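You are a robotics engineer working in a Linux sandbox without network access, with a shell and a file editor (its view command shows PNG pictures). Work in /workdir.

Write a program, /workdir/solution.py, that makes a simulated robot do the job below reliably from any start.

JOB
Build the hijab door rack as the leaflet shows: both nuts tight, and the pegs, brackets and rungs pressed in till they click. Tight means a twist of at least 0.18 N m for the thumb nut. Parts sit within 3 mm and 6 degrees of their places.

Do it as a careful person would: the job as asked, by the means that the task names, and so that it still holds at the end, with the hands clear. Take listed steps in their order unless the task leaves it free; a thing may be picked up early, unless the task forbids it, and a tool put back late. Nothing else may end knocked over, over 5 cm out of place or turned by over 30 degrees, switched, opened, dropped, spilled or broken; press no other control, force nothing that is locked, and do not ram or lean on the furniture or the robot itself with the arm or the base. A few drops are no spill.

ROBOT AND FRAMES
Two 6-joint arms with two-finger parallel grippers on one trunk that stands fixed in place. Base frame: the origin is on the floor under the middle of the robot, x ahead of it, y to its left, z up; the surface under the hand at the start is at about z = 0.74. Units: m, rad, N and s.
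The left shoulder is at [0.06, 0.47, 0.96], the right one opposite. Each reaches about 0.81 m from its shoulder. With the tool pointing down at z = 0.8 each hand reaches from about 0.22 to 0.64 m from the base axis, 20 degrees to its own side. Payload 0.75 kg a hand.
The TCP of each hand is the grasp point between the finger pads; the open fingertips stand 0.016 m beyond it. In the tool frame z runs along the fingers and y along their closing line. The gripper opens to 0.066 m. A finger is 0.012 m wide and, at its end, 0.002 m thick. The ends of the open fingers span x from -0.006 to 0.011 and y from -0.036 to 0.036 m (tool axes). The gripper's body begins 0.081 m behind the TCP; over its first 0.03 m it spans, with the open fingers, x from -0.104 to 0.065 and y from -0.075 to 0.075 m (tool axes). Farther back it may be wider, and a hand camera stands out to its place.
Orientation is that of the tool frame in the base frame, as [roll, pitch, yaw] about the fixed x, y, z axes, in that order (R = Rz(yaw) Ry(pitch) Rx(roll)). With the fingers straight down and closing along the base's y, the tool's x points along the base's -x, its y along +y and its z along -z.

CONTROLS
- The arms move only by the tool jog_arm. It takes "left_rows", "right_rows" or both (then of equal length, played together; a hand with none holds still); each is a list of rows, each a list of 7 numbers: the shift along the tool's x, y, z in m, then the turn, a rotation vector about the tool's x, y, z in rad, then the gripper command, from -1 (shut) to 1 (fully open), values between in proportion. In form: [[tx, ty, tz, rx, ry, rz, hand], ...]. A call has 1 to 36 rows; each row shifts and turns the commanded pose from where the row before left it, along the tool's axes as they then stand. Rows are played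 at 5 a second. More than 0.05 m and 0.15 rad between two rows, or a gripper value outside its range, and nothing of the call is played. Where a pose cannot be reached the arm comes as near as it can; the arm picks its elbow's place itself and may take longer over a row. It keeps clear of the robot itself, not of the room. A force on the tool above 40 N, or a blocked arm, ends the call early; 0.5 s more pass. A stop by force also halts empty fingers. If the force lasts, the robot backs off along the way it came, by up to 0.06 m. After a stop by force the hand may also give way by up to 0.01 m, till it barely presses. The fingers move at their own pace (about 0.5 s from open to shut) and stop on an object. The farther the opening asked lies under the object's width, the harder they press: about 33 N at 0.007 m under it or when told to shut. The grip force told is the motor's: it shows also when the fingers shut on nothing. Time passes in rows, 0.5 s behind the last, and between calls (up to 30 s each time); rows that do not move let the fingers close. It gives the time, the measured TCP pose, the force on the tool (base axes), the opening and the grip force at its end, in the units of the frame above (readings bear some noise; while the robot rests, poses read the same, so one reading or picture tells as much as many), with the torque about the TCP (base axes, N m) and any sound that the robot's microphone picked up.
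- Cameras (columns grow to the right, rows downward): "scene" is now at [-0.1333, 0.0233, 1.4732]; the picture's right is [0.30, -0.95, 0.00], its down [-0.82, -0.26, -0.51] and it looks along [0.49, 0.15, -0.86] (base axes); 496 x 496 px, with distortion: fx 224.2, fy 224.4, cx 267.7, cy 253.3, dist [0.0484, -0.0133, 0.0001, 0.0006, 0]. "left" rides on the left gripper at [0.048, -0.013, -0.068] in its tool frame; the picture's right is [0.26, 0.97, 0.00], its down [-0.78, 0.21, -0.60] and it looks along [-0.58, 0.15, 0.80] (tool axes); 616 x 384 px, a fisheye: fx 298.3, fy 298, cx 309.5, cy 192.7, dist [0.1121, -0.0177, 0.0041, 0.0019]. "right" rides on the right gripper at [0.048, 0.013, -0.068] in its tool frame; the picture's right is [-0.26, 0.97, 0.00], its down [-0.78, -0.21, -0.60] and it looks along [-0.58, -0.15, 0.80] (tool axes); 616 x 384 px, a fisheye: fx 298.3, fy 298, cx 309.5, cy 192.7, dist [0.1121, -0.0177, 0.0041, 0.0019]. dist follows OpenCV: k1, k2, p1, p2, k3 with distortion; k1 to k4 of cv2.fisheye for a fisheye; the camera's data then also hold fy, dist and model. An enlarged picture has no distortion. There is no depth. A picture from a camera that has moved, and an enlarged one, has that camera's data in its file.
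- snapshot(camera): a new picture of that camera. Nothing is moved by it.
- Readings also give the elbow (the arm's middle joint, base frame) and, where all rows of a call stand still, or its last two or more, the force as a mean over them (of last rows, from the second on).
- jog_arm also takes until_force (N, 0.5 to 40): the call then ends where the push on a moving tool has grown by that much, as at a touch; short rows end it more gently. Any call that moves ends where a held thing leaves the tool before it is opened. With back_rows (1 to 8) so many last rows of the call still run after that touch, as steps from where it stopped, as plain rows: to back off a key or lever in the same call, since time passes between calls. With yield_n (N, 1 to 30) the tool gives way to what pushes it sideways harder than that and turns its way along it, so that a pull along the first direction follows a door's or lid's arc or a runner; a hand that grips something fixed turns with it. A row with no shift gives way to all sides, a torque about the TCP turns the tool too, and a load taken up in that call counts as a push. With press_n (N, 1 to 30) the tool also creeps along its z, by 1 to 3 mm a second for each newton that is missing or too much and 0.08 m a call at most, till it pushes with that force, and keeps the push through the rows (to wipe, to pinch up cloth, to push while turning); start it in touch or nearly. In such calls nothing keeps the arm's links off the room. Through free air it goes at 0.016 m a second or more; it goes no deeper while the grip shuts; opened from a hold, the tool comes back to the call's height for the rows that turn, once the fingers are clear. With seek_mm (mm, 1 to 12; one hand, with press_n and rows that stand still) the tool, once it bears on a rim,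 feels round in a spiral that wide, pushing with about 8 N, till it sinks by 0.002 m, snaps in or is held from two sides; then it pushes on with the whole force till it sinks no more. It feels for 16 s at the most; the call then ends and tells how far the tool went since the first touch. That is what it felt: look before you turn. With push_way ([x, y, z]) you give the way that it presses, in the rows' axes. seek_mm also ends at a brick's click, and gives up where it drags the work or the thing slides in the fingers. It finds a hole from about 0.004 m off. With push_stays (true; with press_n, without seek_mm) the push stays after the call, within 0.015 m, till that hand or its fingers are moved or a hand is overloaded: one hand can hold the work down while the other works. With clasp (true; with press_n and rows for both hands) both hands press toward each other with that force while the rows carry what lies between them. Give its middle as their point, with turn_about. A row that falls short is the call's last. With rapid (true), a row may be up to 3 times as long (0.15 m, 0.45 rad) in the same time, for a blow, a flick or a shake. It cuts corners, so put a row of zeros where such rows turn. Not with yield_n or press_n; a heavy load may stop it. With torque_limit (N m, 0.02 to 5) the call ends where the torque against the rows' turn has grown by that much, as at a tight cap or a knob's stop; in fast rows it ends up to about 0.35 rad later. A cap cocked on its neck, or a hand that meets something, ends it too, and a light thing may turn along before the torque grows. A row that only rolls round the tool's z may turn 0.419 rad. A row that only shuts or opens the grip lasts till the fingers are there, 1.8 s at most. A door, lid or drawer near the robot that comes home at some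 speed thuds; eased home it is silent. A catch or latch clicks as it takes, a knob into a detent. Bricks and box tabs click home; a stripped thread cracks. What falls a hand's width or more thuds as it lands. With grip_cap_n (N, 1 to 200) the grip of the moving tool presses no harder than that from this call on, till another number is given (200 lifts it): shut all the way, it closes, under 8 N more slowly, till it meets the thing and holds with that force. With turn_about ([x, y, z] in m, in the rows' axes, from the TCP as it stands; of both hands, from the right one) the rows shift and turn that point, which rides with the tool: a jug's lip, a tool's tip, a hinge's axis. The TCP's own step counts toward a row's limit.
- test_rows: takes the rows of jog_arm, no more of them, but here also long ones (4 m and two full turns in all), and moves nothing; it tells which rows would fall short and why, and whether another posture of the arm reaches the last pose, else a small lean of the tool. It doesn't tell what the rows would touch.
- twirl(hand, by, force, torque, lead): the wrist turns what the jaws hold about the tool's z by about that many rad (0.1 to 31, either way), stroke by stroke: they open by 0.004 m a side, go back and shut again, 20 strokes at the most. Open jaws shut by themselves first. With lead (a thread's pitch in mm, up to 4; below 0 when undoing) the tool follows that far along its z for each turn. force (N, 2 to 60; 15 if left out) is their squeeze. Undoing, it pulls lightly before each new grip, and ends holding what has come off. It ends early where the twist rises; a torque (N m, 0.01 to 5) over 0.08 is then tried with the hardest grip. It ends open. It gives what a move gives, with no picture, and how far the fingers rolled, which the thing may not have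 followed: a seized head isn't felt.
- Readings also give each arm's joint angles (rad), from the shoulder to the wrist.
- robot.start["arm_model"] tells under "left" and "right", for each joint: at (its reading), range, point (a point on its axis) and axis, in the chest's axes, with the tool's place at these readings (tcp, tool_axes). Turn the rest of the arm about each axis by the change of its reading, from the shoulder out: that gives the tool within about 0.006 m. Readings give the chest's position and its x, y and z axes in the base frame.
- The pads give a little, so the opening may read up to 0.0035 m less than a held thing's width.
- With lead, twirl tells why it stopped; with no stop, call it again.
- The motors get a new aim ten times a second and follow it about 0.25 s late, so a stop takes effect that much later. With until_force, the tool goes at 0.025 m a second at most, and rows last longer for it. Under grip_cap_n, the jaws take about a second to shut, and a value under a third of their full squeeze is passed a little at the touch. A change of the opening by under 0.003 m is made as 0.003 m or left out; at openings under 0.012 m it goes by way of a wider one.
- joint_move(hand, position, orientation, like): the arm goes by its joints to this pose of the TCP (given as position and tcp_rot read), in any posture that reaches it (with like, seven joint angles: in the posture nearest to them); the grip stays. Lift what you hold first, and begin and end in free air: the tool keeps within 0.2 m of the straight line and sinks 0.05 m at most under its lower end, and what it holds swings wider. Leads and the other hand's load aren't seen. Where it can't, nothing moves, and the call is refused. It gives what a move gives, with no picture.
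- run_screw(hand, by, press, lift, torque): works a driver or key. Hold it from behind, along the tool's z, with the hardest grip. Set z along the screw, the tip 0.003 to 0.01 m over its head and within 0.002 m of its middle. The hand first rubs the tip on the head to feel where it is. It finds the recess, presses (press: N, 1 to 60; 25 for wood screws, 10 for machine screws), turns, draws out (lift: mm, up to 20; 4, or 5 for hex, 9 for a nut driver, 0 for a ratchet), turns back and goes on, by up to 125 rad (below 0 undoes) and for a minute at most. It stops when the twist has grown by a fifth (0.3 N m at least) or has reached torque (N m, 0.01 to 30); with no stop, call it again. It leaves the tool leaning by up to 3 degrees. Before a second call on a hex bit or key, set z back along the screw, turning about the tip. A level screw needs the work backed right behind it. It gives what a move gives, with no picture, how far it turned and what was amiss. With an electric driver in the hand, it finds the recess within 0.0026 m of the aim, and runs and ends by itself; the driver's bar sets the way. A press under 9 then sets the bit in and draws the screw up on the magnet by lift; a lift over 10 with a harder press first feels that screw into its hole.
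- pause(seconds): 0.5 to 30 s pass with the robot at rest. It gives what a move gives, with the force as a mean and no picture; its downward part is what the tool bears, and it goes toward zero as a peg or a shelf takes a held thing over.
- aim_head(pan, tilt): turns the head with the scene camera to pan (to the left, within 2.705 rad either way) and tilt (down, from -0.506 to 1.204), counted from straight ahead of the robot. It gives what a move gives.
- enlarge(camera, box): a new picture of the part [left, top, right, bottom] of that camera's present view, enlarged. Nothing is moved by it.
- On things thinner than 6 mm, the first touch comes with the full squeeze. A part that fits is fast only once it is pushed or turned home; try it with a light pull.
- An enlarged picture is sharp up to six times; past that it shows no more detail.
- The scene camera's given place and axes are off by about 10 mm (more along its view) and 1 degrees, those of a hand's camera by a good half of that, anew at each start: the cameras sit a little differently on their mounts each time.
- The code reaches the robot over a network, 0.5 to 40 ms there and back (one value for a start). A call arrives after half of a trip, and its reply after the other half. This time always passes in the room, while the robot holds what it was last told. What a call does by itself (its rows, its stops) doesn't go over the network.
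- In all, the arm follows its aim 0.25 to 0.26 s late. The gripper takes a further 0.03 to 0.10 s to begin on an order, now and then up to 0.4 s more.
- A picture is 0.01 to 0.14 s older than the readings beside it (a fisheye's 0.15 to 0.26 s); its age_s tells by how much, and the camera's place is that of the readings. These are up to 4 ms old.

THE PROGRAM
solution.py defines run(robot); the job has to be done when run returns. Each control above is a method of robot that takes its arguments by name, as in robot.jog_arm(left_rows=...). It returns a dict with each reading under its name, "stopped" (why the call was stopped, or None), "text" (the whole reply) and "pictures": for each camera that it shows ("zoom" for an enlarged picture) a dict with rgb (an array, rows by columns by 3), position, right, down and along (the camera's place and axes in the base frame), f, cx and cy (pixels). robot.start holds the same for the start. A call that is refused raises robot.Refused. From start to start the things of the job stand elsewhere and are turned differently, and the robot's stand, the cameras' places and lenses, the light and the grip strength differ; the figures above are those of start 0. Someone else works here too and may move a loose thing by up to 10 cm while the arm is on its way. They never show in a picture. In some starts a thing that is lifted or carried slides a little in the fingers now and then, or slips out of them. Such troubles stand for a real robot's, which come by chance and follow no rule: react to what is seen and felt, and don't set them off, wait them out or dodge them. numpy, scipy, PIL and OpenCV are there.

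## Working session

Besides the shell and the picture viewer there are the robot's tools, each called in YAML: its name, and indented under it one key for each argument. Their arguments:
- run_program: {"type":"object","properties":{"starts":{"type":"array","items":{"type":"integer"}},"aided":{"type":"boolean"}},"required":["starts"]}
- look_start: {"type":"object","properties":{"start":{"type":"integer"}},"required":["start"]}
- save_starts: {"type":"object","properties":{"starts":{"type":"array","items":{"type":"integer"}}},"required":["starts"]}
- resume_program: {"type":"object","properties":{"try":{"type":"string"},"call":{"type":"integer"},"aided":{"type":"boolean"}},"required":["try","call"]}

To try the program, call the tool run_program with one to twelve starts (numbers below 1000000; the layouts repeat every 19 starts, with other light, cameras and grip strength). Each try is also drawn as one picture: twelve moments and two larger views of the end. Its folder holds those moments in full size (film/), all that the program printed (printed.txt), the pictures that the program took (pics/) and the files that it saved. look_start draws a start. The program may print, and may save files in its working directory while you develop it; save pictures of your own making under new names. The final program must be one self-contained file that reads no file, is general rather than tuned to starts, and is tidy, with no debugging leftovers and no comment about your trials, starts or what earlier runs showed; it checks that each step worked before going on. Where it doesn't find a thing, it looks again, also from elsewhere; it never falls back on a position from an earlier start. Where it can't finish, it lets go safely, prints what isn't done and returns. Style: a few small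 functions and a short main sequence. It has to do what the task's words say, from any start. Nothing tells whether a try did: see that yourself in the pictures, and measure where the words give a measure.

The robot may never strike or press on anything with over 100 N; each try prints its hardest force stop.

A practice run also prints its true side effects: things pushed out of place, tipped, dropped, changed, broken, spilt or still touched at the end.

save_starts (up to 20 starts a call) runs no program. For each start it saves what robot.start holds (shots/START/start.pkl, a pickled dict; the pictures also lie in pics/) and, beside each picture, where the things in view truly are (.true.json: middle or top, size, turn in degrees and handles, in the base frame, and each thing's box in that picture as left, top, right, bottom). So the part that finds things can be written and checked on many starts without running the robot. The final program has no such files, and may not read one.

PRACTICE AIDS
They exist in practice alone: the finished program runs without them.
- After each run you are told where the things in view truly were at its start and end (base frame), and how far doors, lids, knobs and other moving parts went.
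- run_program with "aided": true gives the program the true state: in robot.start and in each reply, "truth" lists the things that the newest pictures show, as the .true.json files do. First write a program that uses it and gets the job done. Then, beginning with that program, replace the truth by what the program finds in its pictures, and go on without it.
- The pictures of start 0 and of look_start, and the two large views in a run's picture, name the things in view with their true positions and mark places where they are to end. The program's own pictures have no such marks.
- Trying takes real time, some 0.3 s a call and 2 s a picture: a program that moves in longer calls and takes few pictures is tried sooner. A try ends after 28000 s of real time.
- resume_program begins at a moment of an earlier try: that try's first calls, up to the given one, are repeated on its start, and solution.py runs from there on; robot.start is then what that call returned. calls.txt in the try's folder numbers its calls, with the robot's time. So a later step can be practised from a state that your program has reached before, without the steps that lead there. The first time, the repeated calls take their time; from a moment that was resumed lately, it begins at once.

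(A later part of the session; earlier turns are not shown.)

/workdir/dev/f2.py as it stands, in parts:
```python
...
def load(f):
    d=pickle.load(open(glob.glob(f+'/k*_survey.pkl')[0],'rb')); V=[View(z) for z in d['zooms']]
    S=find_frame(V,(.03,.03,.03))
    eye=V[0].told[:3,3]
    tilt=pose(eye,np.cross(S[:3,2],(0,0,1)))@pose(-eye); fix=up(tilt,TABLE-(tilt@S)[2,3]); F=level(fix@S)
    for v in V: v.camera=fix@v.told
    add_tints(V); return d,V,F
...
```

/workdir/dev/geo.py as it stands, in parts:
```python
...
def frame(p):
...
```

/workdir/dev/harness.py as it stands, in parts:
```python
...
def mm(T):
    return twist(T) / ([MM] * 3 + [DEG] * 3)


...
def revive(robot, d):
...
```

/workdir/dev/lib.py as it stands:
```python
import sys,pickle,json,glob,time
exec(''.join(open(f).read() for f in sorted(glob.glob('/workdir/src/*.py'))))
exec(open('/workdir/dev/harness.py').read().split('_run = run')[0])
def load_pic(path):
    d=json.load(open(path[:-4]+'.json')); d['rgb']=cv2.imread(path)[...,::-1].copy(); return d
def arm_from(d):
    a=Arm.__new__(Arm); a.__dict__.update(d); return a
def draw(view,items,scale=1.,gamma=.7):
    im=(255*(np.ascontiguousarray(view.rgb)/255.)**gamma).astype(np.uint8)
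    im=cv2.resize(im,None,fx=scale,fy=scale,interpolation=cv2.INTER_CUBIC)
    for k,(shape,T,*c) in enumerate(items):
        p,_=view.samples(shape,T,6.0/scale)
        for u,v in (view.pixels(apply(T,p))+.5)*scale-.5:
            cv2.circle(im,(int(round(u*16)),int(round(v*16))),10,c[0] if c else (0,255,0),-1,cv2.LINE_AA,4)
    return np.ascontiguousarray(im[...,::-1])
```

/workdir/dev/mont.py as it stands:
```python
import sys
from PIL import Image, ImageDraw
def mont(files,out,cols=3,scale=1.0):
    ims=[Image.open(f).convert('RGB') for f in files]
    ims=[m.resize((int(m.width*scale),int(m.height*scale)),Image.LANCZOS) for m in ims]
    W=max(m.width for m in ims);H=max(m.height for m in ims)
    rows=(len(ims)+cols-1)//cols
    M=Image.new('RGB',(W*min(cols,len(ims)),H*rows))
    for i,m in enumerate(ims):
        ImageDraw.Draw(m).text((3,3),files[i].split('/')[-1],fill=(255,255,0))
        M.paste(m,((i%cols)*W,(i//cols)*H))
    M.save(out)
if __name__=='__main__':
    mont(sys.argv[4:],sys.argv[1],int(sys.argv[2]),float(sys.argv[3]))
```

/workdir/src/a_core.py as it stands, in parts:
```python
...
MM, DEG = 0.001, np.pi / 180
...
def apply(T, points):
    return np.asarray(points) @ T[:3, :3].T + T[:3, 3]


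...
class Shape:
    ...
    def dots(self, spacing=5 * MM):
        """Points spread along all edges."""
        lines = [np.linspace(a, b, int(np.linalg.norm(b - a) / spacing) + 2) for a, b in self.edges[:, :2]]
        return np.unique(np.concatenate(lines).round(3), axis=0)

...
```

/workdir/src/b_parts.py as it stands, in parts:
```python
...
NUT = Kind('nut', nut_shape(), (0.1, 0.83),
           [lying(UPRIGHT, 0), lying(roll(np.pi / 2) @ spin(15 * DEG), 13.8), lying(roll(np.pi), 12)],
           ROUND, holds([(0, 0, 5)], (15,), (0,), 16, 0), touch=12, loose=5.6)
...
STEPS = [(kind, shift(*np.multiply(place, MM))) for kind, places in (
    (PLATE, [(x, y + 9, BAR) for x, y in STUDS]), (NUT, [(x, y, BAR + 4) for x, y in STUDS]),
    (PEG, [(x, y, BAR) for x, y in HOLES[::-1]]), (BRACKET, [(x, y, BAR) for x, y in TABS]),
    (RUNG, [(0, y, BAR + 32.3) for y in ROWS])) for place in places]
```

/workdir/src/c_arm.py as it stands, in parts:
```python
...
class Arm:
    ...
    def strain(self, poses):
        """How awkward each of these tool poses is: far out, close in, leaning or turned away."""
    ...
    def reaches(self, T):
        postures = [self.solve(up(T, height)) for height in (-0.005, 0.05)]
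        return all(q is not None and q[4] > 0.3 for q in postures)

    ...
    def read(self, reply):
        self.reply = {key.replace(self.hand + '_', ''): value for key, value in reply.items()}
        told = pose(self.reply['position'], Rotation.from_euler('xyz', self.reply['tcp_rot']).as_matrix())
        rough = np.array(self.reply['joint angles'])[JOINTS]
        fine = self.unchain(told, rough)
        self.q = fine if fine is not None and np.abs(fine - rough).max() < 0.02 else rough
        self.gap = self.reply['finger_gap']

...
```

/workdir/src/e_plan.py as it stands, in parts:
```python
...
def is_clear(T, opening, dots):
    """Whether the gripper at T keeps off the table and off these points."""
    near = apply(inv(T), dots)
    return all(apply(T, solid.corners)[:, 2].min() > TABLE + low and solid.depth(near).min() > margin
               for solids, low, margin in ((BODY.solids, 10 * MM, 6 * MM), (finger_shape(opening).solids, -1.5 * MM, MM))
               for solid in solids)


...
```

run_program:
  starts: [20,22,23,25,26,27,30,32,34,35,36,37]
  aided: true

```text
start 20: the program ran to its end; ended at 2174 s after 1983 calls; force stops 0; side effects: none; picture: runs/036_start20/film.png
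truly, at the start (base frame, m): rack frame middle [0.461, 0.211, 0.755], turned -89.0 degrees; hanging plate middle [0.466, 0.555, 0.755], turned -93.0 degrees; hanging plate middle [0.564, 0.549, 0.755], turned -93.0 degrees; rung bracket middle [0.307, -0.131, 0.761], turned -65.0 degrees; rung bracket middle [0.453, -0.204, 0.761], turned -71.0 degrees; rung bracket middle [0.513, -0.188, 0.761], turned -54.0 degrees; rung bracket middle [0.457, -0.157, 0.761], turned -98.0 degrees; rung bracket middle [0.59, -0.182, 0.761], turned -78.0 degrees; rung bracket middle [0.576, -0.132, 0.761], turned -87.0 degrees; rung middle [0.462, 0.008, 0.759], turned -1.0 degrees; rung middle [0.461, -0.04, 0.759], turned -1.0 degrees; rung middle [0.46, -0.088, 0.759], turned -1.0 degrees; scarf peg middle [0.397, 0.435, 0.773], turned 91.0 degrees; scarf peg middle [0.451, 0.436, 0.773], turned 91.0 degrees; scarf peg middle [0.505, 0.436, 0.773], turned 91.0 degrees; scarf peg middle [0.559, 0.437, 0.773], turned 91.0 degrees
truly, at the end (base frame, m): rack frame middle [0.379, 0.225, 0.755], turned -89.0 degrees; hanging plate middle [0.509, 0.077, 0.756], turned -90.0 degrees; hanging plate middle [0.503, 0.377, 0.756], turned -89.0 degrees; rung bracket middle [0.411, 0.376, 0.775], turned -88.0 degrees; rung bracket middle [0.352, 0.075, 0.775], turned -89.0 degrees; rung bracket middle [0.287, 0.073, 0.775], turned 90.0 degrees; rung bracket middle [0.417, 0.076, 0.775], turned -89.0 degrees; rung bracket middle [0.346, 0.375, 0.775], turned 92.0 degrees; rung bracket middle [0.281, 0.373, 0.775], turned 91.0 degrees; rung middle [0.414, 0.226, 0.786], turned -89.0 degrees; rung middle [0.349, 0.234, 0.792], turned -89.0 degrees; rung middle [0.46, -0.084, 0.759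], turned -1.0 degrees; scarf peg middle [0.483, 0.278, 0.774], turned 60.0 degrees; scarf peg middle [0.484, 0.228, 0.773], turned 57.0 degrees; scarf peg middle [0.485, 0.178, 0.774], turned 57.0 degrees; scarf peg middle [0.486, 0.128, 0.773], turned 61.0 degrees
Stopped because the rung does not click in. Not done: rung, rung

start 22: the program ran to its end; ended at 1304 s after 974 calls; force stops 0; side effects: none; picture: runs/036_start22/film.png
truly, at the start (base frame, m): rack frame middle [0.458, 0.213, 0.755], turned -85.0 degrees; hanging plate middle [0.482, 0.528, 0.755], turned -77.0 degrees; hanging plate middle [0.578, 0.55, 0.755], turned -77.0 degrees; rung bracket middle [0.301, -0.173, 0.761], turned -61.0 degrees; rung bracket middle [0.409, -0.187, 0.761], turned -69.0 degrees; rung bracket middle [0.352, -0.168, 0.761], turned -97.0 degrees; rung bracket middle [0.486, -0.157, 0.761], turned -104.0 degrees; rung bracket middle [0.559, -0.165, 0.761], turned -76.0 degrees; rung bracket middle [0.657, -0.17, 0.761], turned -85.0 degrees; rung middle [0.518, 0.003, 0.759], turned -2.0 degrees; rung middle [0.516, -0.045, 0.759], turned -2.0 degrees; rung middle [0.514, -0.093, 0.759], turned -2.0 degrees; scarf peg middle [0.317, 0.443, 0.773], turned 86.0 degrees; scarf peg middle [0.371, 0.44, 0.773], turned 86.0 degrees; scarf peg middle [0.425, 0.436, 0.773], turned 86.0 degrees; scarf peg middle [0.479, 0.433, 0.773], turned 86.0 degrees
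truly, at the end (base frame, m): rack frame middle [0.387, 0.216, 0.755], turned -90.0 degrees; hanging plate middle [0.515, 0.066, 0.756], turned -94.0 degrees; hanging plate middle [0.513, 0.367, 0.756], turned -89.0 degrees; rung bracket middle [0.301, -0.173, 0.761], turned -61.0 degrees; rung bracket middle [0.409, -0.187, 0.761], turned -69.0 degrees; rung bracket middle [0.352, -0.168, 0.761], turned -97.0 degrees; rung bracket middle [0.486, -0.157, 0.761], turned -104.0 degrees; rung bracket middle [0.559, -0.165, 0.761], turned -76.0 degrees; rung bracket middle [0.66, -0.168, 0.761], turned -90.0 degrees; rung middle [0.518, 0.003, 0.759], turned -2.0 degrees; rung middle [0.516, -0.045, 0.759], turned -2.0 degrees; rung middle [0.514, -0.093, 0.759], turned -2.0 degrees; scarf peg middle [0.491, 0.317, 0.773], turned 51.0 degrees; scarf peg middle [0.492, 0.267, 0.773], turned 34.0 degrees; scarf peg middle [0.492, 0.217, 0.774], turned 55.0 degrees; scarf peg middle [0.492, 0.167, 0.774], turned 61.0 degrees
Stopped because the bracket is not in the fingers. Not done: bracket, bracket, bracket, bracket, bracket, bracket, rung, rung, rung

start 23: the program ran to its end; ended at 2216 s after 2003 calls; force stops 0; side effects: none; picture: runs/036_start23/film.png
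truly, at the start (base frame, m): rack frame middle [0.488, 0.224, 0.755], turned -91.0 degrees; hanging plate middle [0.492, 0.543, 0.755], turned -77.0 degrees; hanging plate middle [0.587, 0.565, 0.755], turned -77.0 degrees; rung bracket middle [0.288, -0.102, 0.761], turned -116.0 degrees; rung bracket middle [0.297, -0.148, 0.761], turned -110.0 degrees; rung bracket middle [0.353, -0.17, 0.761], turned -91.0 degrees; rung bracket middle [0.416, -0.176, 0.761], turned -132.0 degrees; rung bracket middle [0.466, -0.197, 0.761], turned -102.0 degrees; rung bracket middle [0.592, -0.159, 0.761], turned -114.0 degrees; rung middle [0.569, 0.02, 0.759], turned -1.0 degrees; rung middle [0.568, -0.027, 0.759], turned -1.0 degrees; rung middle [0.568, -0.075, 0.759], turned -1.0 degrees; scarf peg middle [0.356, 0.443, 0.773], turned 91.0 degrees; scarf peg middle [0.41, 0.444, 0.773], turned 91.0 degrees; scarf peg middle [0.464, 0.445, 0.773], turned 91.0 degrees; scarf peg middle [0.518, 0.445, 0.773], turned 91.0 degrees
truly, at the end (base frame, m): rack frame middle [0.383, 0.232, 0.755], turned -90.0 degrees; hanging plate middle [0.51, 0.083, 0.756], turned -89.0 degrees; hanging plate middle [0.51, 0.381, 0.756], turned -90.0 degrees; rung bracket middle [0.418, 0.382, 0.775], turned -90.0 degrees; rung bracket middle [0.288, 0.081, 0.775], turned -90.0 degrees; rung bracket middle [0.353, 0.081, 0.775], turned -91.0 degrees; rung bracket middle [0.418, 0.082, 0.775], turned -89.0 degrees; rung bracket middle [0.288, 0.381, 0.775], turned -91.0 degrees; rung bracket middle [0.353, 0.381, 0.775], turned -90.0 degrees; rung middle [0.418, 0.232, 0.786], turned -90.0 degrees; rung middle [0.568, -0.028, 0.759], turned -1.0 degrees; rung middle [0.58, -0.157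, 0.749], turned 1.0 degrees; scarf peg middle [0.488, 0.332, 0.774], turned 58.0 degrees; scarf peg middle [0.488, 0.282, 0.773], turned 61.0 degrees; scarf peg middle [0.488, 0.232, 0.774], turned 63.0 degrees; scarf peg middle [0.488, 0.182, 0.773], turned 61.0 degrees
Stopped because no hand can take a rung the right way. Not done: rung, rung

start 25: the program ran to its end; ended at 1302 s after 975 calls; force stops 0; side effects: none; picture: runs/036_start25/film.png
truly, at the start (base frame, m): rack frame middle [0.464, 0.217, 0.755], turned -96.0 degrees; hanging plate middle [0.489, 0.575, 0.755], turned -94.0 degrees; hanging plate middle [0.587, 0.569, 0.755], turned -94.0 degrees; rung bracket middle [0.33, -0.185, 0.761], turned -101.0 degrees; rung bracket middle [0.377, -0.187, 0.761], turned -82.0 degrees; rung bracket middle [0.422, -0.176, 0.761], turned -104.0 degrees; rung bracket middle [0.499, -0.149, 0.761], turned -73.0 degrees; rung bracket middle [0.663, -0.085, 0.761], turned -87.0 degrees; rung bracket middle [0.621, -0.193, 0.761], turned -55.0 degrees; rung middle [0.438, -0.006, 0.759], turned 3.0 degrees; rung middle [0.44, -0.054, 0.759], turned 3.0 degrees; rung middle [0.442, -0.102, 0.759], turned 3.0 degrees; scarf peg middle [0.368, 0.442, 0.773], turned 93.0 degrees; scarf peg middle [0.422, 0.445, 0.773], turned 93.0 degrees; scarf peg middle [0.475, 0.448, 0.773], turned 93.0 degrees; scarf peg middle [0.529, 0.451, 0.773], turned 93.0 degrees
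truly, at the end (base frame, m): rack frame middle [0.391, 0.218, 0.755], turned -90.0 degrees; hanging plate middle [0.519, 0.068, 0.756], turned -91.0 degrees; hanging plate middle [0.517, 0.368, 0.756], turned -89.0 degrees; rung bracket middle [0.33, -0.185, 0.761], turned -101.0 degrees; rung bracket middle [0.377, -0.187, 0.761], turned -82.0 degrees; rung bracket middle [0.422, -0.176, 0.761], turned -104.0 degrees; rung bracket middle [0.499, -0.149, 0.761], turned -73.0 degrees; rung bracket middle [0.668, -0.085, 0.761], turned -84.0 degrees; rung bracket middle [0.621, -0.193, 0.761], turned -55.0 degrees; rung middle [0.438, -0.006, 0.759], turned 3.0 degrees; rung middle [0.44, -0.054, 0.759], turned 3.0 degrees; rung middle [0.442, -0.102, 0.759], turned 3.0 degrees; scarf peg middle [0.495, 0.318, 0.773], turned 49.0 degrees; scarf peg middle [0.496, 0.268, 0.773], turned 34.0 degrees; scarf peg middle [0.496, 0.218, 0.773], turned 56.0 degrees; scarf peg middle [0.496, 0.168, 0.773], turned 61.0 degrees
Stopped because the bracket is not in the fingers. Not done: bracket, bracket, bracket, bracket, bracket, bracket, rung, rung, rung

start 26: the program ran to its end; ended at 2136 s after 1962 calls; force stops 0; side effects: none; picture: runs/036_start26/film.png
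truly, at the start (base frame, m): rack frame middle [0.462, 0.219, 0.755], turned -85.0 degrees; hanging plate middle [0.494, 0.565, 0.755], turned -91.0 degrees; hanging plate middle [0.592, 0.563, 0.755], turned -91.0 degrees; rung bracket middle [0.291, -0.162, 0.761], turned -98.0 degrees; rung bracket middle [0.375, -0.174, 0.761], turned -92.0 degrees; rung bracket middle [0.443, -0.181, 0.761], turned -70.0 degrees; rung bracket middle [0.508, -0.167, 0.761], turned -95.0 degrees; rung bracket middle [0.673, -0.136, 0.761], turned -125.0 degrees; rung bracket middle [0.621, -0.166, 0.761], turned -94.0 degrees; rung middle [0.44, -0.006, 0.759], turned -1.0 degrees; rung middle [0.439, -0.054, 0.759], turned -1.0 degrees; rung middle [0.438, -0.102, 0.759], turned -1.0 degrees; scarf peg middle [0.308, 0.454, 0.773], turned 85.0 degrees; scarf peg middle [0.362, 0.45, 0.773], turned 85.0 degrees; scarf peg middle [0.416, 0.445, 0.773], turned 85.0 degrees; scarf peg middle [0.469, 0.441, 0.773], turned 85.0 degrees
truly, at the end (base frame, m): rack frame middle [0.386, 0.21, 0.755], turned -90.0 degrees; hanging plate middle [0.514, 0.06, 0.756], turned -90.0 degrees; hanging plate middle [0.513, 0.359, 0.756], turned -91.0 degrees; rung bracket middle [0.422, 0.06, 0.775], turned -90.0 degrees; rung bracket middle [0.357, 0.059, 0.775], turned -90.0 degrees; rung bracket middle [0.292, 0.059, 0.775], turned -92.0 degrees; rung bracket middle [0.291, 0.359, 0.775], turned 90.0 degrees; rung bracket middle [0.421, 0.36, 0.775], turned -90.0 degrees; rung bracket middle [0.356, 0.359, 0.775], turned 91.0 degrees; rung middle [0.421, 0.21, 0.786], turned -90.0 degrees; rung middle [0.356, 0.219, 0.792], turned -90.0 degrees; rung middle [0.437, -0.099, 0.759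], turned -2.0 degrees; scarf peg middle [0.491, 0.31, 0.774], turned 55.0 degrees; scarf peg middle [0.491, 0.26, 0.773], turned 53.0 degrees; scarf peg middle [0.491, 0.21, 0.773], turned 61.0 degrees; scarf peg middle [0.492, 0.16, 0.773], turned 61.0 degrees
Stopped because the rung does not click in. Not done: rung, rung

start 27: the program ran to its end; ended at 1479 s after 1186 calls; force stops 0; side effects: none; picture: runs/036_start27/film.png
truly, at the start (base frame, m): rack frame middle [0.508, 0.222, 0.755], turned -92.0 degrees; hanging plate middle [0.59, 0.542, 0.755], turned -92.0 degrees; hanging plate middle [0.688, 0.539, 0.755], turned -92.0 degrees; rung bracket middle [0.359, -0.179, 0.761], turned -80.0 degrees; rung bracket middle [0.293, -0.147, 0.761], turned -87.0 degrees; rung bracket middle [0.454, -0.165, 0.761], turned -64.0 degrees; rung bracket middle [0.399, -0.137, 0.761], turned -73.0 degrees; rung bracket middle [0.519, -0.17, 0.761], turned -72.0 degrees; rung bracket middle [0.634, -0.155, 0.761], turned -115.0 degrees; rung middle [0.447, 0.014, 0.759], turned -4.0 degrees; rung middle [0.444, -0.034, 0.759], turned -4.0 degrees; rung middle [0.441, -0.082, 0.759], turned -4.0 degrees; scarf peg middle [0.38, 0.456, 0.773], turned 87.0 degrees; scarf peg middle [0.434, 0.454, 0.773], turned 87.0 degrees; scarf peg middle [0.488, 0.451, 0.773], turned 87.0 degrees; scarf peg middle [0.542, 0.449, 0.773], turned 87.0 degrees
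truly, at the end (base frame, m): rack frame middle [0.384, 0.237, 0.755], turned -89.0 degrees; hanging plate middle [0.509, 0.388, 0.756], turned -90.0 degrees; hanging plate middle [0.513, 0.088, 0.756], turned -89.0 degrees; rung bracket middle [0.356, 0.086, 0.775], turned -89.0 degrees; rung bracket middle [0.416, 0.387, 0.775], turned -89.0 degrees; rung bracket middle [0.421, 0.087, 0.775], turned -89.0 degrees; rung bracket middle [0.291, 0.085, 0.775], turned -90.0 degrees; rung bracket middle [0.286, 0.385, 0.775], turned 91.0 degrees; rung bracket middle [0.351, 0.386, 0.775], turned -89.0 degrees; rung middle [0.419, 0.237, 0.786], turned -89.0 degrees; rung middle [0.354, 0.236, 0.786], turned -89.0 degrees; rung middle [0.289, 0.235, 0.786], turned -89.0 degrees; scarf peg middle [0.487, 0.338, 0.773], turned 62.0 degrees; scarf peg middle [0.488, 0.288, 0.774], turned 62.0 degrees; scarf peg middle [0.489, 0.238, 0.774], turned 52.0 degrees; scarf peg middle [0.49, 0.188, 0.774], turned 53.0 degrees

start 30: the program ran to its end; ended at 1590 s after 1269 calls; force stops 0; side effects: none; picture: runs/036_start30/film.png
truly, at the start (base frame, m): rack frame middle [0.512, 0.209, 0.755], turned -90.0 degrees; hanging plate middle [0.507, 0.588, 0.755], turned -107.0 degrees; hanging plate middle [0.6, 0.559, 0.755], turned -107.0 degrees; rung bracket middle [0.376, -0.193, 0.761], turned -98.0 degrees; rung bracket middle [0.379, -0.152, 0.761], turned -74.0 degrees; rung bracket middle [0.455, -0.15, 0.761], turned -50.0 degrees; rung bracket middle [0.516, -0.194, 0.761], turned -78.0 degrees; rung bracket middle [0.47, -0.192, 0.761], turned -98.0 degrees; rung bracket middle [0.552, -0.133, 0.761], turned -118.0 degrees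; rung middle [0.472, 0.008, 0.759], turned -1.0 degrees; rung middle [0.471, -0.04, 0.759], turned -1.0 degrees; rung middle [0.471, -0.088, 0.759], turned -1.0 degrees; scarf peg middle [0.289, 0.455, 0.773], turned 89.0 degrees; scarf peg middle [0.343, 0.453, 0.773], turned 89.0 degrees; scarf peg middle [0.397, 0.452, 0.773], turned 89.0 degrees; scarf peg middle [0.451, 0.451, 0.773], turned 89.0 degrees
truly, at the end (base frame, m): rack frame middle [0.386, 0.223, 0.755], turned -89.0 degrees; hanging plate middle [0.516, 0.076, 0.756], turned -88.0 degrees; hanging plate middle [0.51, 0.375, 0.756], turned -89.0 degrees; rung bracket middle [0.36, 0.072, 0.775], turned -89.0 degrees; rung bracket middle [0.295, 0.071, 0.775], turned -89.0 degrees; rung bracket middle [0.425, 0.073, 0.775], turned -88.0 degrees; rung bracket middle [0.353, 0.372, 0.775], turned 93.0 degrees; rung bracket middle [0.288, 0.371, 0.775], turned 91.0 degrees; rung bracket middle [0.418, 0.373, 0.775], turned -89.0 degrees; rung middle [0.421, 0.223, 0.786], turned -89.0 degrees; rung middle [0.356, 0.222, 0.786], turned -89.0 degrees; rung middle [0.291, 0.221, 0.786], turned 91.0 degrees; scarf peg middle [0.489, 0.325, 0.773], turned 61.0 degrees; scarf peg middle [0.49, 0.275, 0.773], turned 50.0 degrees; scarf peg middle [0.491, 0.225, 0.773], turned 61.0 degrees; scarf peg middle [0.492, 0.175, 0.773], turned 60.0 degrees

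start 32: the program ran to its end; ended at 1299 s after 955 calls; force stops 0; side effects: none; picture: runs/036_start32/film.png
truly, at the start (base frame, m): rack frame middle [0.469, 0.211, 0.755], turned -95.0 degrees; hanging plate middle [0.461, 0.542, 0.755], turned -85.0 degrees; hanging plate middle [0.559, 0.551, 0.755], turned -85.0 degrees; rung bracket middle [0.314, -0.178, 0.761], turned -89.0 degrees; rung bracket middle [0.344, -0.14, 0.761], turned -94.0 degrees; rung bracket middle [0.407, -0.137, 0.761], turned -54.0 degrees; rung bracket middle [0.434, -0.188, 0.761], turned -106.0 degrees; rung bracket middle [0.671, -0.124, 0.761], turned -58.0 degrees; rung bracket middle [0.677, -0.163, 0.761], turned -92.0 degrees; rung middle [0.465, 0.003, 0.759], turned 0.0 degrees; rung middle [0.465, -0.045, 0.759], turned 0.0 degrees; rung middle [0.465, -0.093, 0.759], turned 0.0 degrees; scarf peg middle [0.368, 0.442, 0.773], turned 91.0 degrees; scarf peg middle [0.422, 0.442, 0.773], turned 91.0 degrees; scarf peg middle [0.476, 0.443, 0.773], turned 91.0 degrees; scarf peg middle [0.53, 0.443, 0.773], turned 91.0 degrees
truly, at the end (base frame, m): rack frame middle [0.39, 0.217, 0.755], turned -90.0 degrees; hanging plate middle [0.519, 0.067, 0.756], turned -90.0 degrees; hanging plate middle [0.516, 0.367, 0.756], turned -90.0 degrees; rung bracket middle [0.314, -0.178, 0.761], turned -89.0 degrees; rung bracket middle [0.344, -0.14, 0.761], turned -94.0 degrees; rung bracket middle [0.407, -0.137, 0.761], turned -54.0 degrees; rung bracket middle [0.434, -0.188, 0.761], turned -106.0 degrees; rung bracket middle [0.671, -0.124, 0.761], turned -58.0 degrees; rung bracket middle [0.68, -0.161, 0.761], turned -69.0 degrees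; rung middle [0.465, 0.003, 0.759], turned 0.0 degrees; rung middle [0.465, -0.045, 0.759], turned 0.0 degrees; rung middle [0.465, -0.093, 0.759], turned 0.0 degrees; scarf peg middle [0.494, 0.317, 0.773], turned 62.0 degrees; scarf peg middle [0.495, 0.267, 0.773], turned 56.0 degrees; scarf peg middle [0.495, 0.217, 0.773], turned 59.0 degrees; scarf peg middle [0.496, 0.167, 0.773], turned 58.0 degrees
Stopped because the bracket is not in the fingers. Not done: bracket, bracket, bracket, bracket, bracket, bracket, rung, rung, rung

start 34: the program ran to its end; ended at 476 s after 412 calls; force stops 0; side effects: none; picture: runs/036_start34/film.png
truly, at the start (base frame, m): rack frame middle [0.411, 0.178, 0.755], turned -89.0 degrees; hanging plate middle [0.427, 0.507, 0.755], turned -66.0 degrees; hanging plate middle [0.516, 0.547, 0.755], turned -66.0 degrees; rung bracket middle [0.319, -0.231, 0.761], turned -84.0 degrees; rung bracket middle [0.315, -0.192, 0.761], turned -100.0 degrees; rung bracket middle [0.391, -0.203, 0.761], turned -88.0 degrees; rung bracket middle [0.44, -0.198, 0.761], turned -109.0 degrees; rung bracket middle [0.513, -0.221, 0.761], turned -79.0 degrees; rung bracket middle [0.687, -0.184, 0.761], turned -121.0 degrees; rung middle [0.455, -0.032, 0.759], turned 4.0 degrees; rung middle [0.459, -0.08, 0.759], turned 4.0 degrees; rung middle [0.462, -0.128, 0.759], turned 4.0 degrees; scarf peg middle [0.342, 0.389, 0.773], turned 89.0 degrees; scarf peg middle [0.396, 0.388, 0.773], turned 89.0 degrees; scarf peg middle [0.45, 0.386, 0.773], turned 89.0 degrees; scarf peg middle [0.504, 0.385, 0.773], turned 89.0 degrees
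truly, at the end (base frame, m): rack frame middle [0.33, 0.175, 0.755], turned -88.0 degrees; hanging plate middle [0.462, 0.028, 0.756], turned -89.0 degrees; hanging plate middle [0.453, 0.328, 0.756], turned -88.0 degrees; rung bracket middle [0.319, -0.231, 0.761], turned -84.0 degrees; rung bracket middle [0.315, -0.192, 0.761], turned -100.0 degrees; rung bracket middle [0.391, -0.203, 0.761], turned -88.0 degrees; rung bracket middle [0.44, -0.198, 0.761], turned -109.0 degrees; rung bracket middle [0.513, -0.221, 0.761], turned -79.0 degrees; rung bracket middle [0.687, -0.184, 0.761], turned -121.0 degrees; rung middle [0.455, -0.032, 0.759], turned 4.0 degrees; rung middle [0.459, -0.08, 0.759], turned 4.0 degrees; rung middle [0.462, -0.128, 0.759], turned 4.0 degrees; scarf peg middle [0.342, 0.389, 0.773], turned 89.0 degrees; scarf peg middle [0.396, 0.388, 0.773], turned 89.0 degrees; scarf peg middle [0.45, 0.386, 0.773], turned 89.0 degrees; scarf peg middle [0.504, 0.385, 0.773], turned 89.0 degrees
Stopped because no nut is within reach. Not done: nut, peg, peg, peg, peg, peg, bracket, bracket, bracket, bracket, bracket, bracket, rung, rung, rung

start 35: the program ran to its end; ended at 497 s after 440 calls; force stops 0; side effects: none; picture: runs/036_start35/film.png
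truly, at the start (base frame, m): rack frame middle [0.519, 0.223, 0.755], turned -92.0 degrees; hanging plate middle [0.477, 0.545, 0.755], turned -80.0 degrees; hanging plate middle [0.573, 0.562, 0.755], turned -80.0 degrees; rung bracket middle [0.338, -0.19, 0.761], turned -127.0 degrees; rung bracket middle [0.427, -0.183, 0.761], turned -92.0 degrees; rung bracket middle [0.442, -0.144, 0.761], turned -80.0 degrees; rung bracket middle [0.502, -0.167, 0.761], turned -104.0 degrees; rung bracket middle [0.664, -0.073, 0.761], turned -94.0 degrees; rung bracket middle [0.559, -0.192, 0.761], turned -94.0 degrees; rung middle [0.464, -0.001, 0.759], turned -2.0 degrees; rung middle [0.462, -0.049, 0.759], turned -2.0 degrees; rung middle [0.461, -0.097, 0.759], turned -2.0 degrees; scarf peg middle [0.355, 0.449, 0.773], turned 90.0 degrees; scarf peg middle [0.409, 0.449, 0.773], turned 90.0 degrees; scarf peg middle [0.463, 0.449, 0.773], turned 90.0 degrees; scarf peg middle [0.517, 0.449, 0.773], turned 90.0 degrees
truly, at the end (base frame, m): rack frame middle [0.388, 0.24, 0.755], turned -90.0 degrees; hanging plate middle [0.514, 0.39, 0.756], turned -90.0 degrees; hanging plate middle [0.517, 0.091, 0.756], turned -90.0 degrees; rung bracket middle [0.338, -0.19, 0.761], turned -127.0 degrees; rung bracket middle [0.427, -0.183, 0.761], turned -92.0 degrees; rung bracket middle [0.442, -0.144, 0.761], turned -80.0 degrees; rung bracket middle [0.502, -0.167, 0.761], turned -104.0 degrees; rung bracket middle [0.664, -0.073, 0.761], turned -94.0 degrees; rung bracket middle [0.559, -0.192, 0.761], turned -94.0 degrees; rung middle [0.464, -0.001, 0.759], turned -2.0 degrees; rung middle [0.462, -0.049, 0.759], turned -2.0 degrees; rung middle [0.461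, -0.097, 0.759], turned -2.0 degrees; scarf peg middle [0.355, 0.449, 0.773], turned 90.0 degrees; scarf peg middle [0.409, 0.449, 0.773], turned 90.0 degrees; scarf peg middle [0.463, 0.449, 0.773], turned 90.0 degrees; scarf peg middle [0.517, 0.449, 0.773], turned 90.0 degrees
Stopped because no nut is within reach. Not done: nut, peg, peg, peg, peg, peg, bracket, bracket, bracket, bracket, bracket, bracket, rung, rung, rung

start 36: the program ran to its end; ended at 503 s after 439 calls; force stops 0; side effects: none; picture: runs/036_start36/film.png
truly, at the start (base frame, m): rack frame middle [0.486, 0.226, 0.755], turned -92.0 degrees; hanging plate middle [0.488, 0.566, 0.755], turned -99.0 degrees; hanging plate middle [0.585, 0.552, 0.755], turned -99.0 degrees; rung bracket middle [0.298, -0.153, 0.761], turned -129.0 degrees; rung bracket middle [0.47, -0.201, 0.761], turned -109.0 degrees; rung bracket middle [0.349, -0.15, 0.761], turned -64.0 degrees; rung bracket middle [0.507, -0.163, 0.761], turned -77.0 degrees; rung bracket middle [0.598, -0.181, 0.761], turned -97.0 degrees; rung bracket middle [0.531, -0.208, 0.761], turned -95.0 degrees; rung middle [0.49, 0.027, 0.759], turned 1.0 degrees; rung middle [0.49, -0.021, 0.759], turned 1.0 degrees; rung middle [0.491, -0.069, 0.759], turned 1.0 degrees; scarf peg middle [0.367, 0.436, 0.773], turned 95.0 degrees; scarf peg middle [0.421, 0.441, 0.773], turned 95.0 degrees; scarf peg middle [0.474, 0.446, 0.773], turned 95.0 degrees; scarf peg middle [0.528, 0.451, 0.773], turned 95.0 degrees
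truly, at the end (base frame, m): rack frame middle [0.362, 0.227, 0.755], turned -90.0 degrees; hanging plate middle [0.489, 0.077, 0.756], turned -90.0 degrees; hanging plate middle [0.489, 0.377, 0.756], turned -90.0 degrees; rung bracket middle [0.298, -0.153, 0.761], turned -129.0 degrees; rung bracket middle [0.47, -0.201, 0.761], turned -109.0 degrees; rung bracket middle [0.349, -0.15, 0.761], turned -64.0 degrees; rung bracket middle [0.507, -0.163, 0.761], turned -77.0 degrees; rung bracket middle [0.598, -0.181, 0.761], turned -97.0 degrees; rung bracket middle [0.531, -0.208, 0.761], turned -95.0 degrees; rung middle [0.49, 0.027, 0.759], turned 1.0 degrees; rung middle [0.49, -0.021, 0.759], turned 1.0 degrees; rung middle [0.491, -0.069, 0.759], turned 1.0 degrees; scarf peg middle [0.367, 0.436, 0.773], turned 95.0 degrees; scarf peg middle [0.421, 0.441, 0.773], turned 95.0 degrees; scarf peg middle [0.474, 0.446, 0.773], turned 95.0 degrees; scarf peg middle [0.528, 0.451, 0.773], turned 95.0 degrees
Stopped because no nut is within reach. Not done: nut, peg, peg, peg, peg, peg, bracket, bracket, bracket, bracket, bracket, bracket, rung, rung, rung

start 37: the program ran to its end; ended at 1337 s after 1006 calls; force stops 0; side effects: none; picture: runs/036_start37/film.png
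truly, at the start (base frame, m): rack frame middle [0.427, 0.226, 0.755], turned -82.0 degrees; hanging plate middle [0.525, 0.58, 0.755], turned -101.0 degrees; hanging plate middle [0.621, 0.561, 0.755], turned -101.0 degrees; rung bracket middle [0.293, -0.174, 0.761], turned -109.0 degrees; rung bracket middle [0.504, -0.19, 0.761], turned -116.0 degrees; rung bracket middle [0.35, -0.155, 0.761], turned -122.0 degrees; rung bracket middle [0.474, -0.149, 0.761], turned -95.0 degrees; rung bracket middle [0.667, -0.04, 0.761], turned -67.0 degrees; rung bracket middle [0.672, -0.164, 0.761], turned -88.0 degrees; rung middle [0.445, -0.002, 0.759], turned 5.0 degrees; rung middle [0.449, -0.05, 0.759], turned 5.0 degrees; rung middle [0.453, -0.098, 0.759], turned 5.0 degrees; scarf peg middle [0.352, 0.454, 0.773], turned 91.0 degrees; scarf peg middle [0.406, 0.455, 0.773], turned 91.0 degrees; scarf peg middle [0.46, 0.456, 0.773], turned 91.0 degrees; scarf peg middle [0.514, 0.457, 0.773], turned 91.0 degrees
truly, at the end (base frame, m): rack frame middle [0.391, 0.222, 0.755], turned -89.0 degrees; hanging plate middle [0.516, 0.373, 0.756], turned -89.0 degrees; hanging plate middle [0.519, 0.073, 0.756], turned -90.0 degrees; rung bracket middle [0.293, -0.174, 0.761], turned -109.0 degrees; rung bracket middle [0.504, -0.19, 0.761], turned -116.0 degrees; rung bracket middle [0.35, -0.155, 0.761], turned -122.0 degrees; rung bracket middle [0.474, -0.149, 0.761], turned -95.0 degrees; rung bracket middle [0.667, -0.04, 0.761], turned -67.0 degrees; rung bracket middle [0.676, -0.16, 0.761], turned -78.0 degrees; rung middle [0.445, -0.002, 0.759], turned 5.0 degrees; rung middle [0.449, -0.05, 0.759], turned 5.0 degrees; rung middle [0.453, -0.098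, 0.759], turned 5.0 degrees; scarf peg middle [0.494, 0.323, 0.774], turned 51.0 degrees; scarf peg middle [0.495, 0.273, 0.773], turned 58.0 degrees; scarf peg middle [0.496, 0.223, 0.773], turned 62.0 degrees; scarf peg middle [0.496, 0.173, 0.773], turned 60.0 degrees
Stopped because the bracket is not in the fingers. Not done: bracket, bracket, bracket, bracket, bracket, bracket, rung, rung, rung
```

```bash
cd /workdir; cat > dev/sum.sh <<'E'
#!/bin/bash
# summary of runs/NNN_*
for d in runs/$1_start*; do echo "== $d $(grep DONE $d/notes.txt | tail -1) tries: $(grep -E 'TRY' $d/notes.txt | awk '{printf "%s%s ", substr($3,1,2), $4}' | tr ' ' '\n' | grep -v 0$ | tr '\n' ' ')"; grep -E "TROUBLE|REFUSED|Traceback" $d/notes.txt | cut -c1-${2:-150} | awk '{k=$0; sub(/^\[[0-9]+\] /,"",k); if (k!=last) print "   " $0; last=k}' | head -${3:-6}; done
E
chmod +x dev/sum.sh; dev/sum.sh 036
```

```text
== runs/036_start20 [1199] DONE 15 rung 1436.10 tries: pe1 br1 br2 br3 ru1 
   [1331] TROUBLE the rung does not click in install/press_home
== runs/036_start22 [725] DONE 8 peg 885.40 tries: pe1 
   [737] TROUBLE the bracket is not in the fingers install/fetch/take
== runs/036_start23 [1119] DONE 15 rung 1349.10 tries: 
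   [1225] TROUBLE no hand can take a rung the right way install/fetch
== runs/036_start25 [719] DONE 8 peg 871.40 tries: 
   [731] TROUBLE the bracket is not in the fingers install/fetch/take
== runs/036_start26 [1224] DONE 15 rung 1443.70 tries: 
   [313] TROUBLE stopped in row 5 (left hand): the held thing left the tool; the commanded pose is now the measured one install/insert/present/glide/line
   [334] TROUBLE the nut is not where it was install/fetch/take
   [622] TROUBLE the peg does not click in install/press_home
   [1327] TROUBLE the rung does not click in install/press_home
== runs/036_start27 [1185] DONE 17 rung 1473.60 tries: 
== runs/036_start30 [1268] DONE 17 rung 1584.60 tries: pe1 
== runs/036_start32 [705] DONE 8 peg 864.50 tries: 
   [283] TROUBLE the nut is not where it was install/fetch/take
   [724] TROUBLE the bracket is not in the fingers install/fetch/take
== runs/036_start34 [296] DONE 2 nut 384.80 tries: 
   [296] TROUBLE no nut is within reach install/fetch/plan_fetch
== runs/036_start35 [324] DONE 2 nut 407.20 tries: pl1 
   [324] TROUBLE no nut is within reach install/fetch/plan_fetch
== runs/036_start36 [314] DONE 2 nut 399.60 tries: 
   [318] TROUBLE the nut is not where it was install/fetch/take
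   [337] TROUBLE no nut is within reach install/fetch/plan_fetch
== runs/036_start37 [738] DONE 8 peg 883.50 tries: pe1 
   [759] TROUBLE the bracket is not in the fingers install/fetch/take
```

```bash
cd /workdir; for s in 34 35 36 32 26; do echo == $s; grep -E "part nut|FETCH nut|STAGE nut" runs/036_start$s/notes.txt | head -8; done; python3 dev/mont.py /tmp/o.png 3 0.7 runs/036_start3[456]/v0007_stock1.jpg runs/036_start36/v0318_loose.jpg runs/036_start32/v0283_loose.jpg runs/036_start26/v0334_loose.jpg
```

```text
== 34
[7]   part nut 0.80 [278.39 455.65 743.5 ] 1.00 -0.13
[7]   part nut 0.78 [304.95 383.56 743.5 ] 1.00 -3.31
[144] FETCH nut left 0.53 [0.3  0.38 0.74] [0.47 0.32 0.76] 0.00
== 35
[7]   part nut 0.76 [282.09 543.94 743.5 ] 1.00 0.61
[7]   part nut 0.74 [342.85 531.57 743.5 ] 1.00 27.43
[182] FETCH nut left 0.00 [0.34 0.53 0.74] [0.5  0.39 0.76] 0.00
== 36
[7]   part nut 0.81 [297.23 416.81 743.5 ] 1.00 -1.16
[7]   part nut 0.79 [304.49 515.67 743.5 ] 1.00 11.47
[156] FETCH nut left 0.36 [0.3  0.52 0.74] [0.49 0.4  0.76] 0.00
[314] FETCH nut left 1.42 [0.3  0.42 0.74] [0.49 0.1  0.76] 0.00
[337]   part nut 0.47 [279.75 426.7  748.5 ] -1.00 27.05
== 32
[7]   part nut 0.75 [302.74 513.61 743.5 ] 1.00 0.85
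[7]   part nut 0.74 [376.77 504.63 743.5 ] 1.00 0.99
[132] FETCH nut left 0.06 [0.38 0.5  0.74] [0.49 0.38 0.76] 0.00
[279] FETCH nut left 1.52 [0.3  0.51 0.74] [0.49 0.09 0.76] 0.00
[302]   part nut 0.78 [279.05 442.69 743.5 ] 1.00 24.96
[302] FETCH nut left 2.20 [0.28 0.44 0.74] [0.49 0.08 0.76] 0.00
== 26
[7]   part nut 0.76 [380.8  515.73 743.5 ] 1.00 0.27
[7]   part nut 0.75 [373.9  576.18 743.5 ] 1.00 13.42
[146] FETCH nut left 0.01 [0.38 0.52 0.74] [0.47 0.38 0.76] 0.00
[300] FETCH nut left 1.01 [0.37 0.58 0.74] [0.47 0.08 0.76] 0.00
[331]   part nut 0.75 [370.23 576.32 743.5 ] 1.00 27.65
[331] FETCH nut left 1.00 [0.37 0.58 0.74] [0.47 0.08 0.76] 0.00
[353]   part nut 0.54 [406.12 486.27 743.5 ] 1.00 -3.31
[353] FETCH nut left 1.35 [0.41 0.49 0.74] [0.47 0.08 0.76] 0.00
```

View /tmp/o.png

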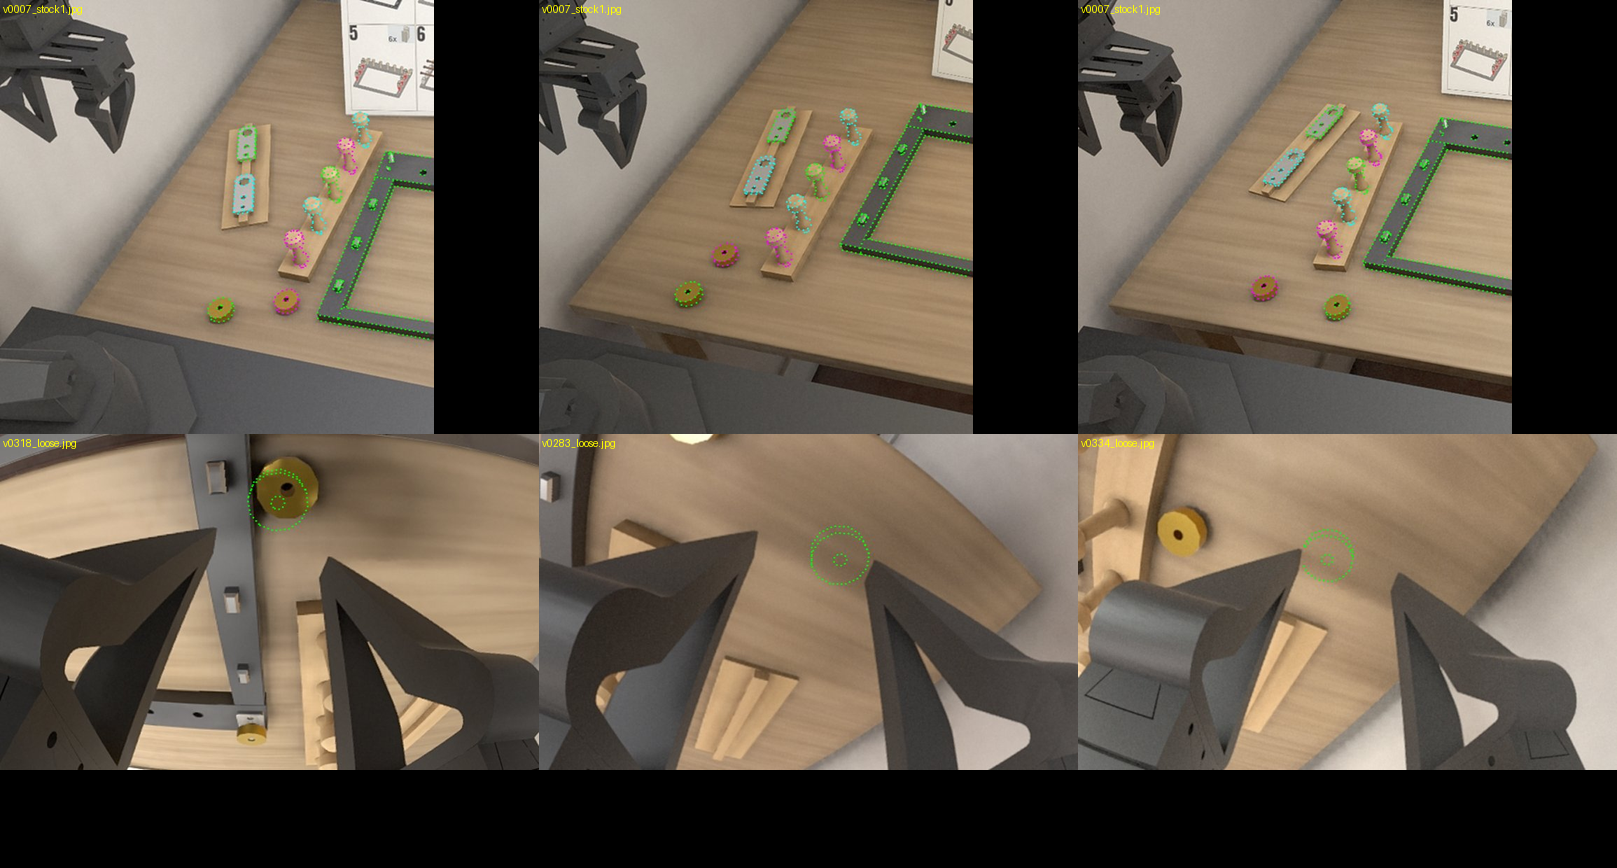

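```bash
cd /workdir; cat >> dev/lib.py <<'E'
def state(path):
    return revive(None,pickle.load(open(glob.glob(path)[0],'rb')))
E
cat > dev/d1.py <<'E'
exec(open('/workdir/dev/lib.py').read())
for s in (34,35,36,32,26,27):
    B=state(f'runs/036_start{s}/k*_state3.pkl'); a=B.left
    T=[T for k,T in B.loose if k is NUT][0]; seats=B.frame@STEPS[3][1]@NUT.turns; g,o=NUT.grips[0]
    print(s,'frame',mm(B.frame)[[0,1,5]],'home',B.homes[0][:2,3]/MM,'base',a.errors[:3]/MM,'clutter',len(B.clutter),(B.clutter[:,1]>.3).sum())
    for name,P in (('nut',T@NUT.turns),('seat',seats)):
        st=a.strain(P@g); w=(P[0]@g)[:3,3]+[0,0,.2]-apply(a.base,a.points[1])
        print('  ',name,P[0][:3,3],np.linalg.norm(w).round(3),st.min().round(1),[int(a.reaches(S@g)) for S in P],[int(is_clear(S@g,o,B.dots(T))) for S in P])
E
python3 dev/d1.py
```

```text
34 frame [349.91 175.49 -88.16] home [350.97 173.13] base [25.84  3.01 -0.13] clutter 11028 7066
   nut [0.28 0.46 0.74] 0.193 2.1 [0, 0, 0, 0, 0, 0, 0, 0, 0, 0, 0, 0] [1, 1, 1, 1, 1, 1, 1, 1, 1, 1, 1, 1]
   seat [0.47 0.03 0.76] 0.589 2.9 [1, 1, 1, 1, 1, 1, 1, 0, 1, 1, 1, 1] [1, 1, 1, 1, 1, 1, 1, 1, 1, 1, 1, 1]
35 frame [382.12 244.21 -89.47] home [385.02 242.63] base [ 9.54  4.89 -0.4 ] clutter 5782 1308
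   nut [0.28 0.54 0.74] 0.223 0.9 [0, 0, 0, 0, 0, 0, 0, 0, 0, 0, 0, 0] [1, 1, 1, 1, 1, 1, 1, 1, 1, 1, 1, 1]
   seat [0.5  0.1  0.76] 0.575 1.0 [1, 1, 1, 1, 1, 1, 1, 0, 1, 1, 1, 1] [1, 1, 1, 1, 1, 1, 1, 1, 1, 1, 1, 1]
36 frame [368.24 245.58 -88.87] home [370.55 243.27] base [ 1.85 13.   -0.71] clutter 6346 1602
   nut [0.3  0.42 0.74] 0.245 0.3 [1, 1, 1, 1, 1, 0, 1, 1, 1, 1, 1, 1] [1, 1, 0, 0, 0, 1, 1, 0, 0, 0, 0, 1]
   seat [0.49 0.1  0.76] 0.576 1.1 [1, 1, 1, 1, 1, 1, 1, 0, 1, 1, 1, 1] [1, 1, 1, 1, 1, 1, 1, 1, 1, 1, 1, 1]
32 frame [371.63 232.25 -88.66] home [372.83 230.08] base [ 1.65 -2.7  -0.77] clutter 7764 3342
   nut [0.3  0.51 0.74] 0.245 0.3 [1, 1, 1, 1, 1, 1, 0, 1, 1, 1, 1, 1] [1, 1, 1, 1, 1, 1, 1, 1, 1, 1, 1, 1]
   seat [0.49 0.09 0.76] 0.577 1.2 [1, 1, 1, 1, 1, 1, 1, 0, 1, 1, 1, 1] [1, 1, 1, 1, 1, 1, 1, 1, 1, 1, 1, 1]
26 frame [351.24 226.51 -88.17] home [355.   224.32] base [-10.92  -2.91  -1.84] clutter 10760 4320
   nut [0.37 0.58 0.74] 0.343 0.0 [1, 1, 1, 1, 1, 1, 0, 1, 1, 1, 1, 1] [1, 1, 1, 1, 1, 1, 1, 1, 1, 1, 1, 1]
   seat [0.47 0.08 0.76] 0.575 1.0 [1, 1, 1, 1, 1, 1, 1, 0, 1, 1, 1, 1] [1, 1, 1, 1, 1, 1, 1, 1, 1, 1, 1, 1]
27 frame [373.54 230.17 -88.22] home [373.09 230.09] base [5.58 1.38 0.06] clutter 5987 1337
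   nut [0.31 0.57 0.74] 0.268 0.0 [1, 1, 1, 1, 1, 1, 0, 1, 1, 1, 1, 1] [1, 1, 1, 1, 1, 1, 1, 1, 1, 1, 1, 1]
   seat [0.5  0.08 0.76] 0.579 1.5 [1, 1, 1, 1, 1, 1, 1, 0, 1, 1, 1, 1] [1, 1, 1, 1, 1, 1, 1, 1, 1, 1, 1, 1]
```

```bash
cd /workdir; for s in 22 25 32 37 26 27; do echo == $s; grep -E -A9 "STAGE bracket right ([6-9]|[1-9][0-9])\." runs/036_start$s/notes.txt | grep -E "STAGE|land|gripped|locate" | head -7; done; python3 dev/mont.py /tmp/o.png 2 0.8 $(ls runs/036_start22/v07[2-3]*_loose.jpg | tail -1) $(ls runs/036_start25/v072*_loose.jpg | tail -1) $(ls runs/036_start32/v07[01]*_loose.jpg | tail -1) $(ls runs/036_start37/v074*_loose.jpg | tail -1)
```

```text
== 22
== 25
[719] STAGE bracket right 7.09 [ 0.67 -0.07  0.74] [0.35 0.16 0.74] 40.00
[723]   locate 0.70 193 [-1.43 -0.12  1.35  0.16 -0.59  0.63]
[729]   land 0.90 [ 0.91 -0.56 -1.9 ]
[731] gripped 15.70 23.93 [ 1.71  0.17 -0.45 -0.13  0.49  0.97]
[751] STAGE bracket right 7.13 [ 0.67 -0.07  0.74] [0.35 0.16 0.74] 40.00
[754]   locate 0.66 194 [-1.37 -0.56  1.17  0.1  -0.63  0.08]
[760]   land 1.26 [ 0.9   0.59 -2.26]
== 32
== 37
== 26
[827] STAGE bracket right 7.92 [ 0.66 -0.14  0.74] [0.36 0.14 0.74] 40.00
[831]   locate 0.70 210 [-1.3  -1.23  0.24  0.23 -0.02  0.05]
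[838]   land -0.74 [ 0.57  0.86 -3.26]
[840] gripped 24.80 26.00 [ 3.73  0.69  0.96 -0.27  0.37 -0.41]
[844]   locate 0.64 212 [ 0.87 -0.02  2.48  0.61  1.57 -0.84]
[848]   land 3.34 [0.14 0.97 1.66]
[856]   locate 0.76 183 [ 0.27  1.07 -0.01 -0.1   0.21  0.91]
== 27
```

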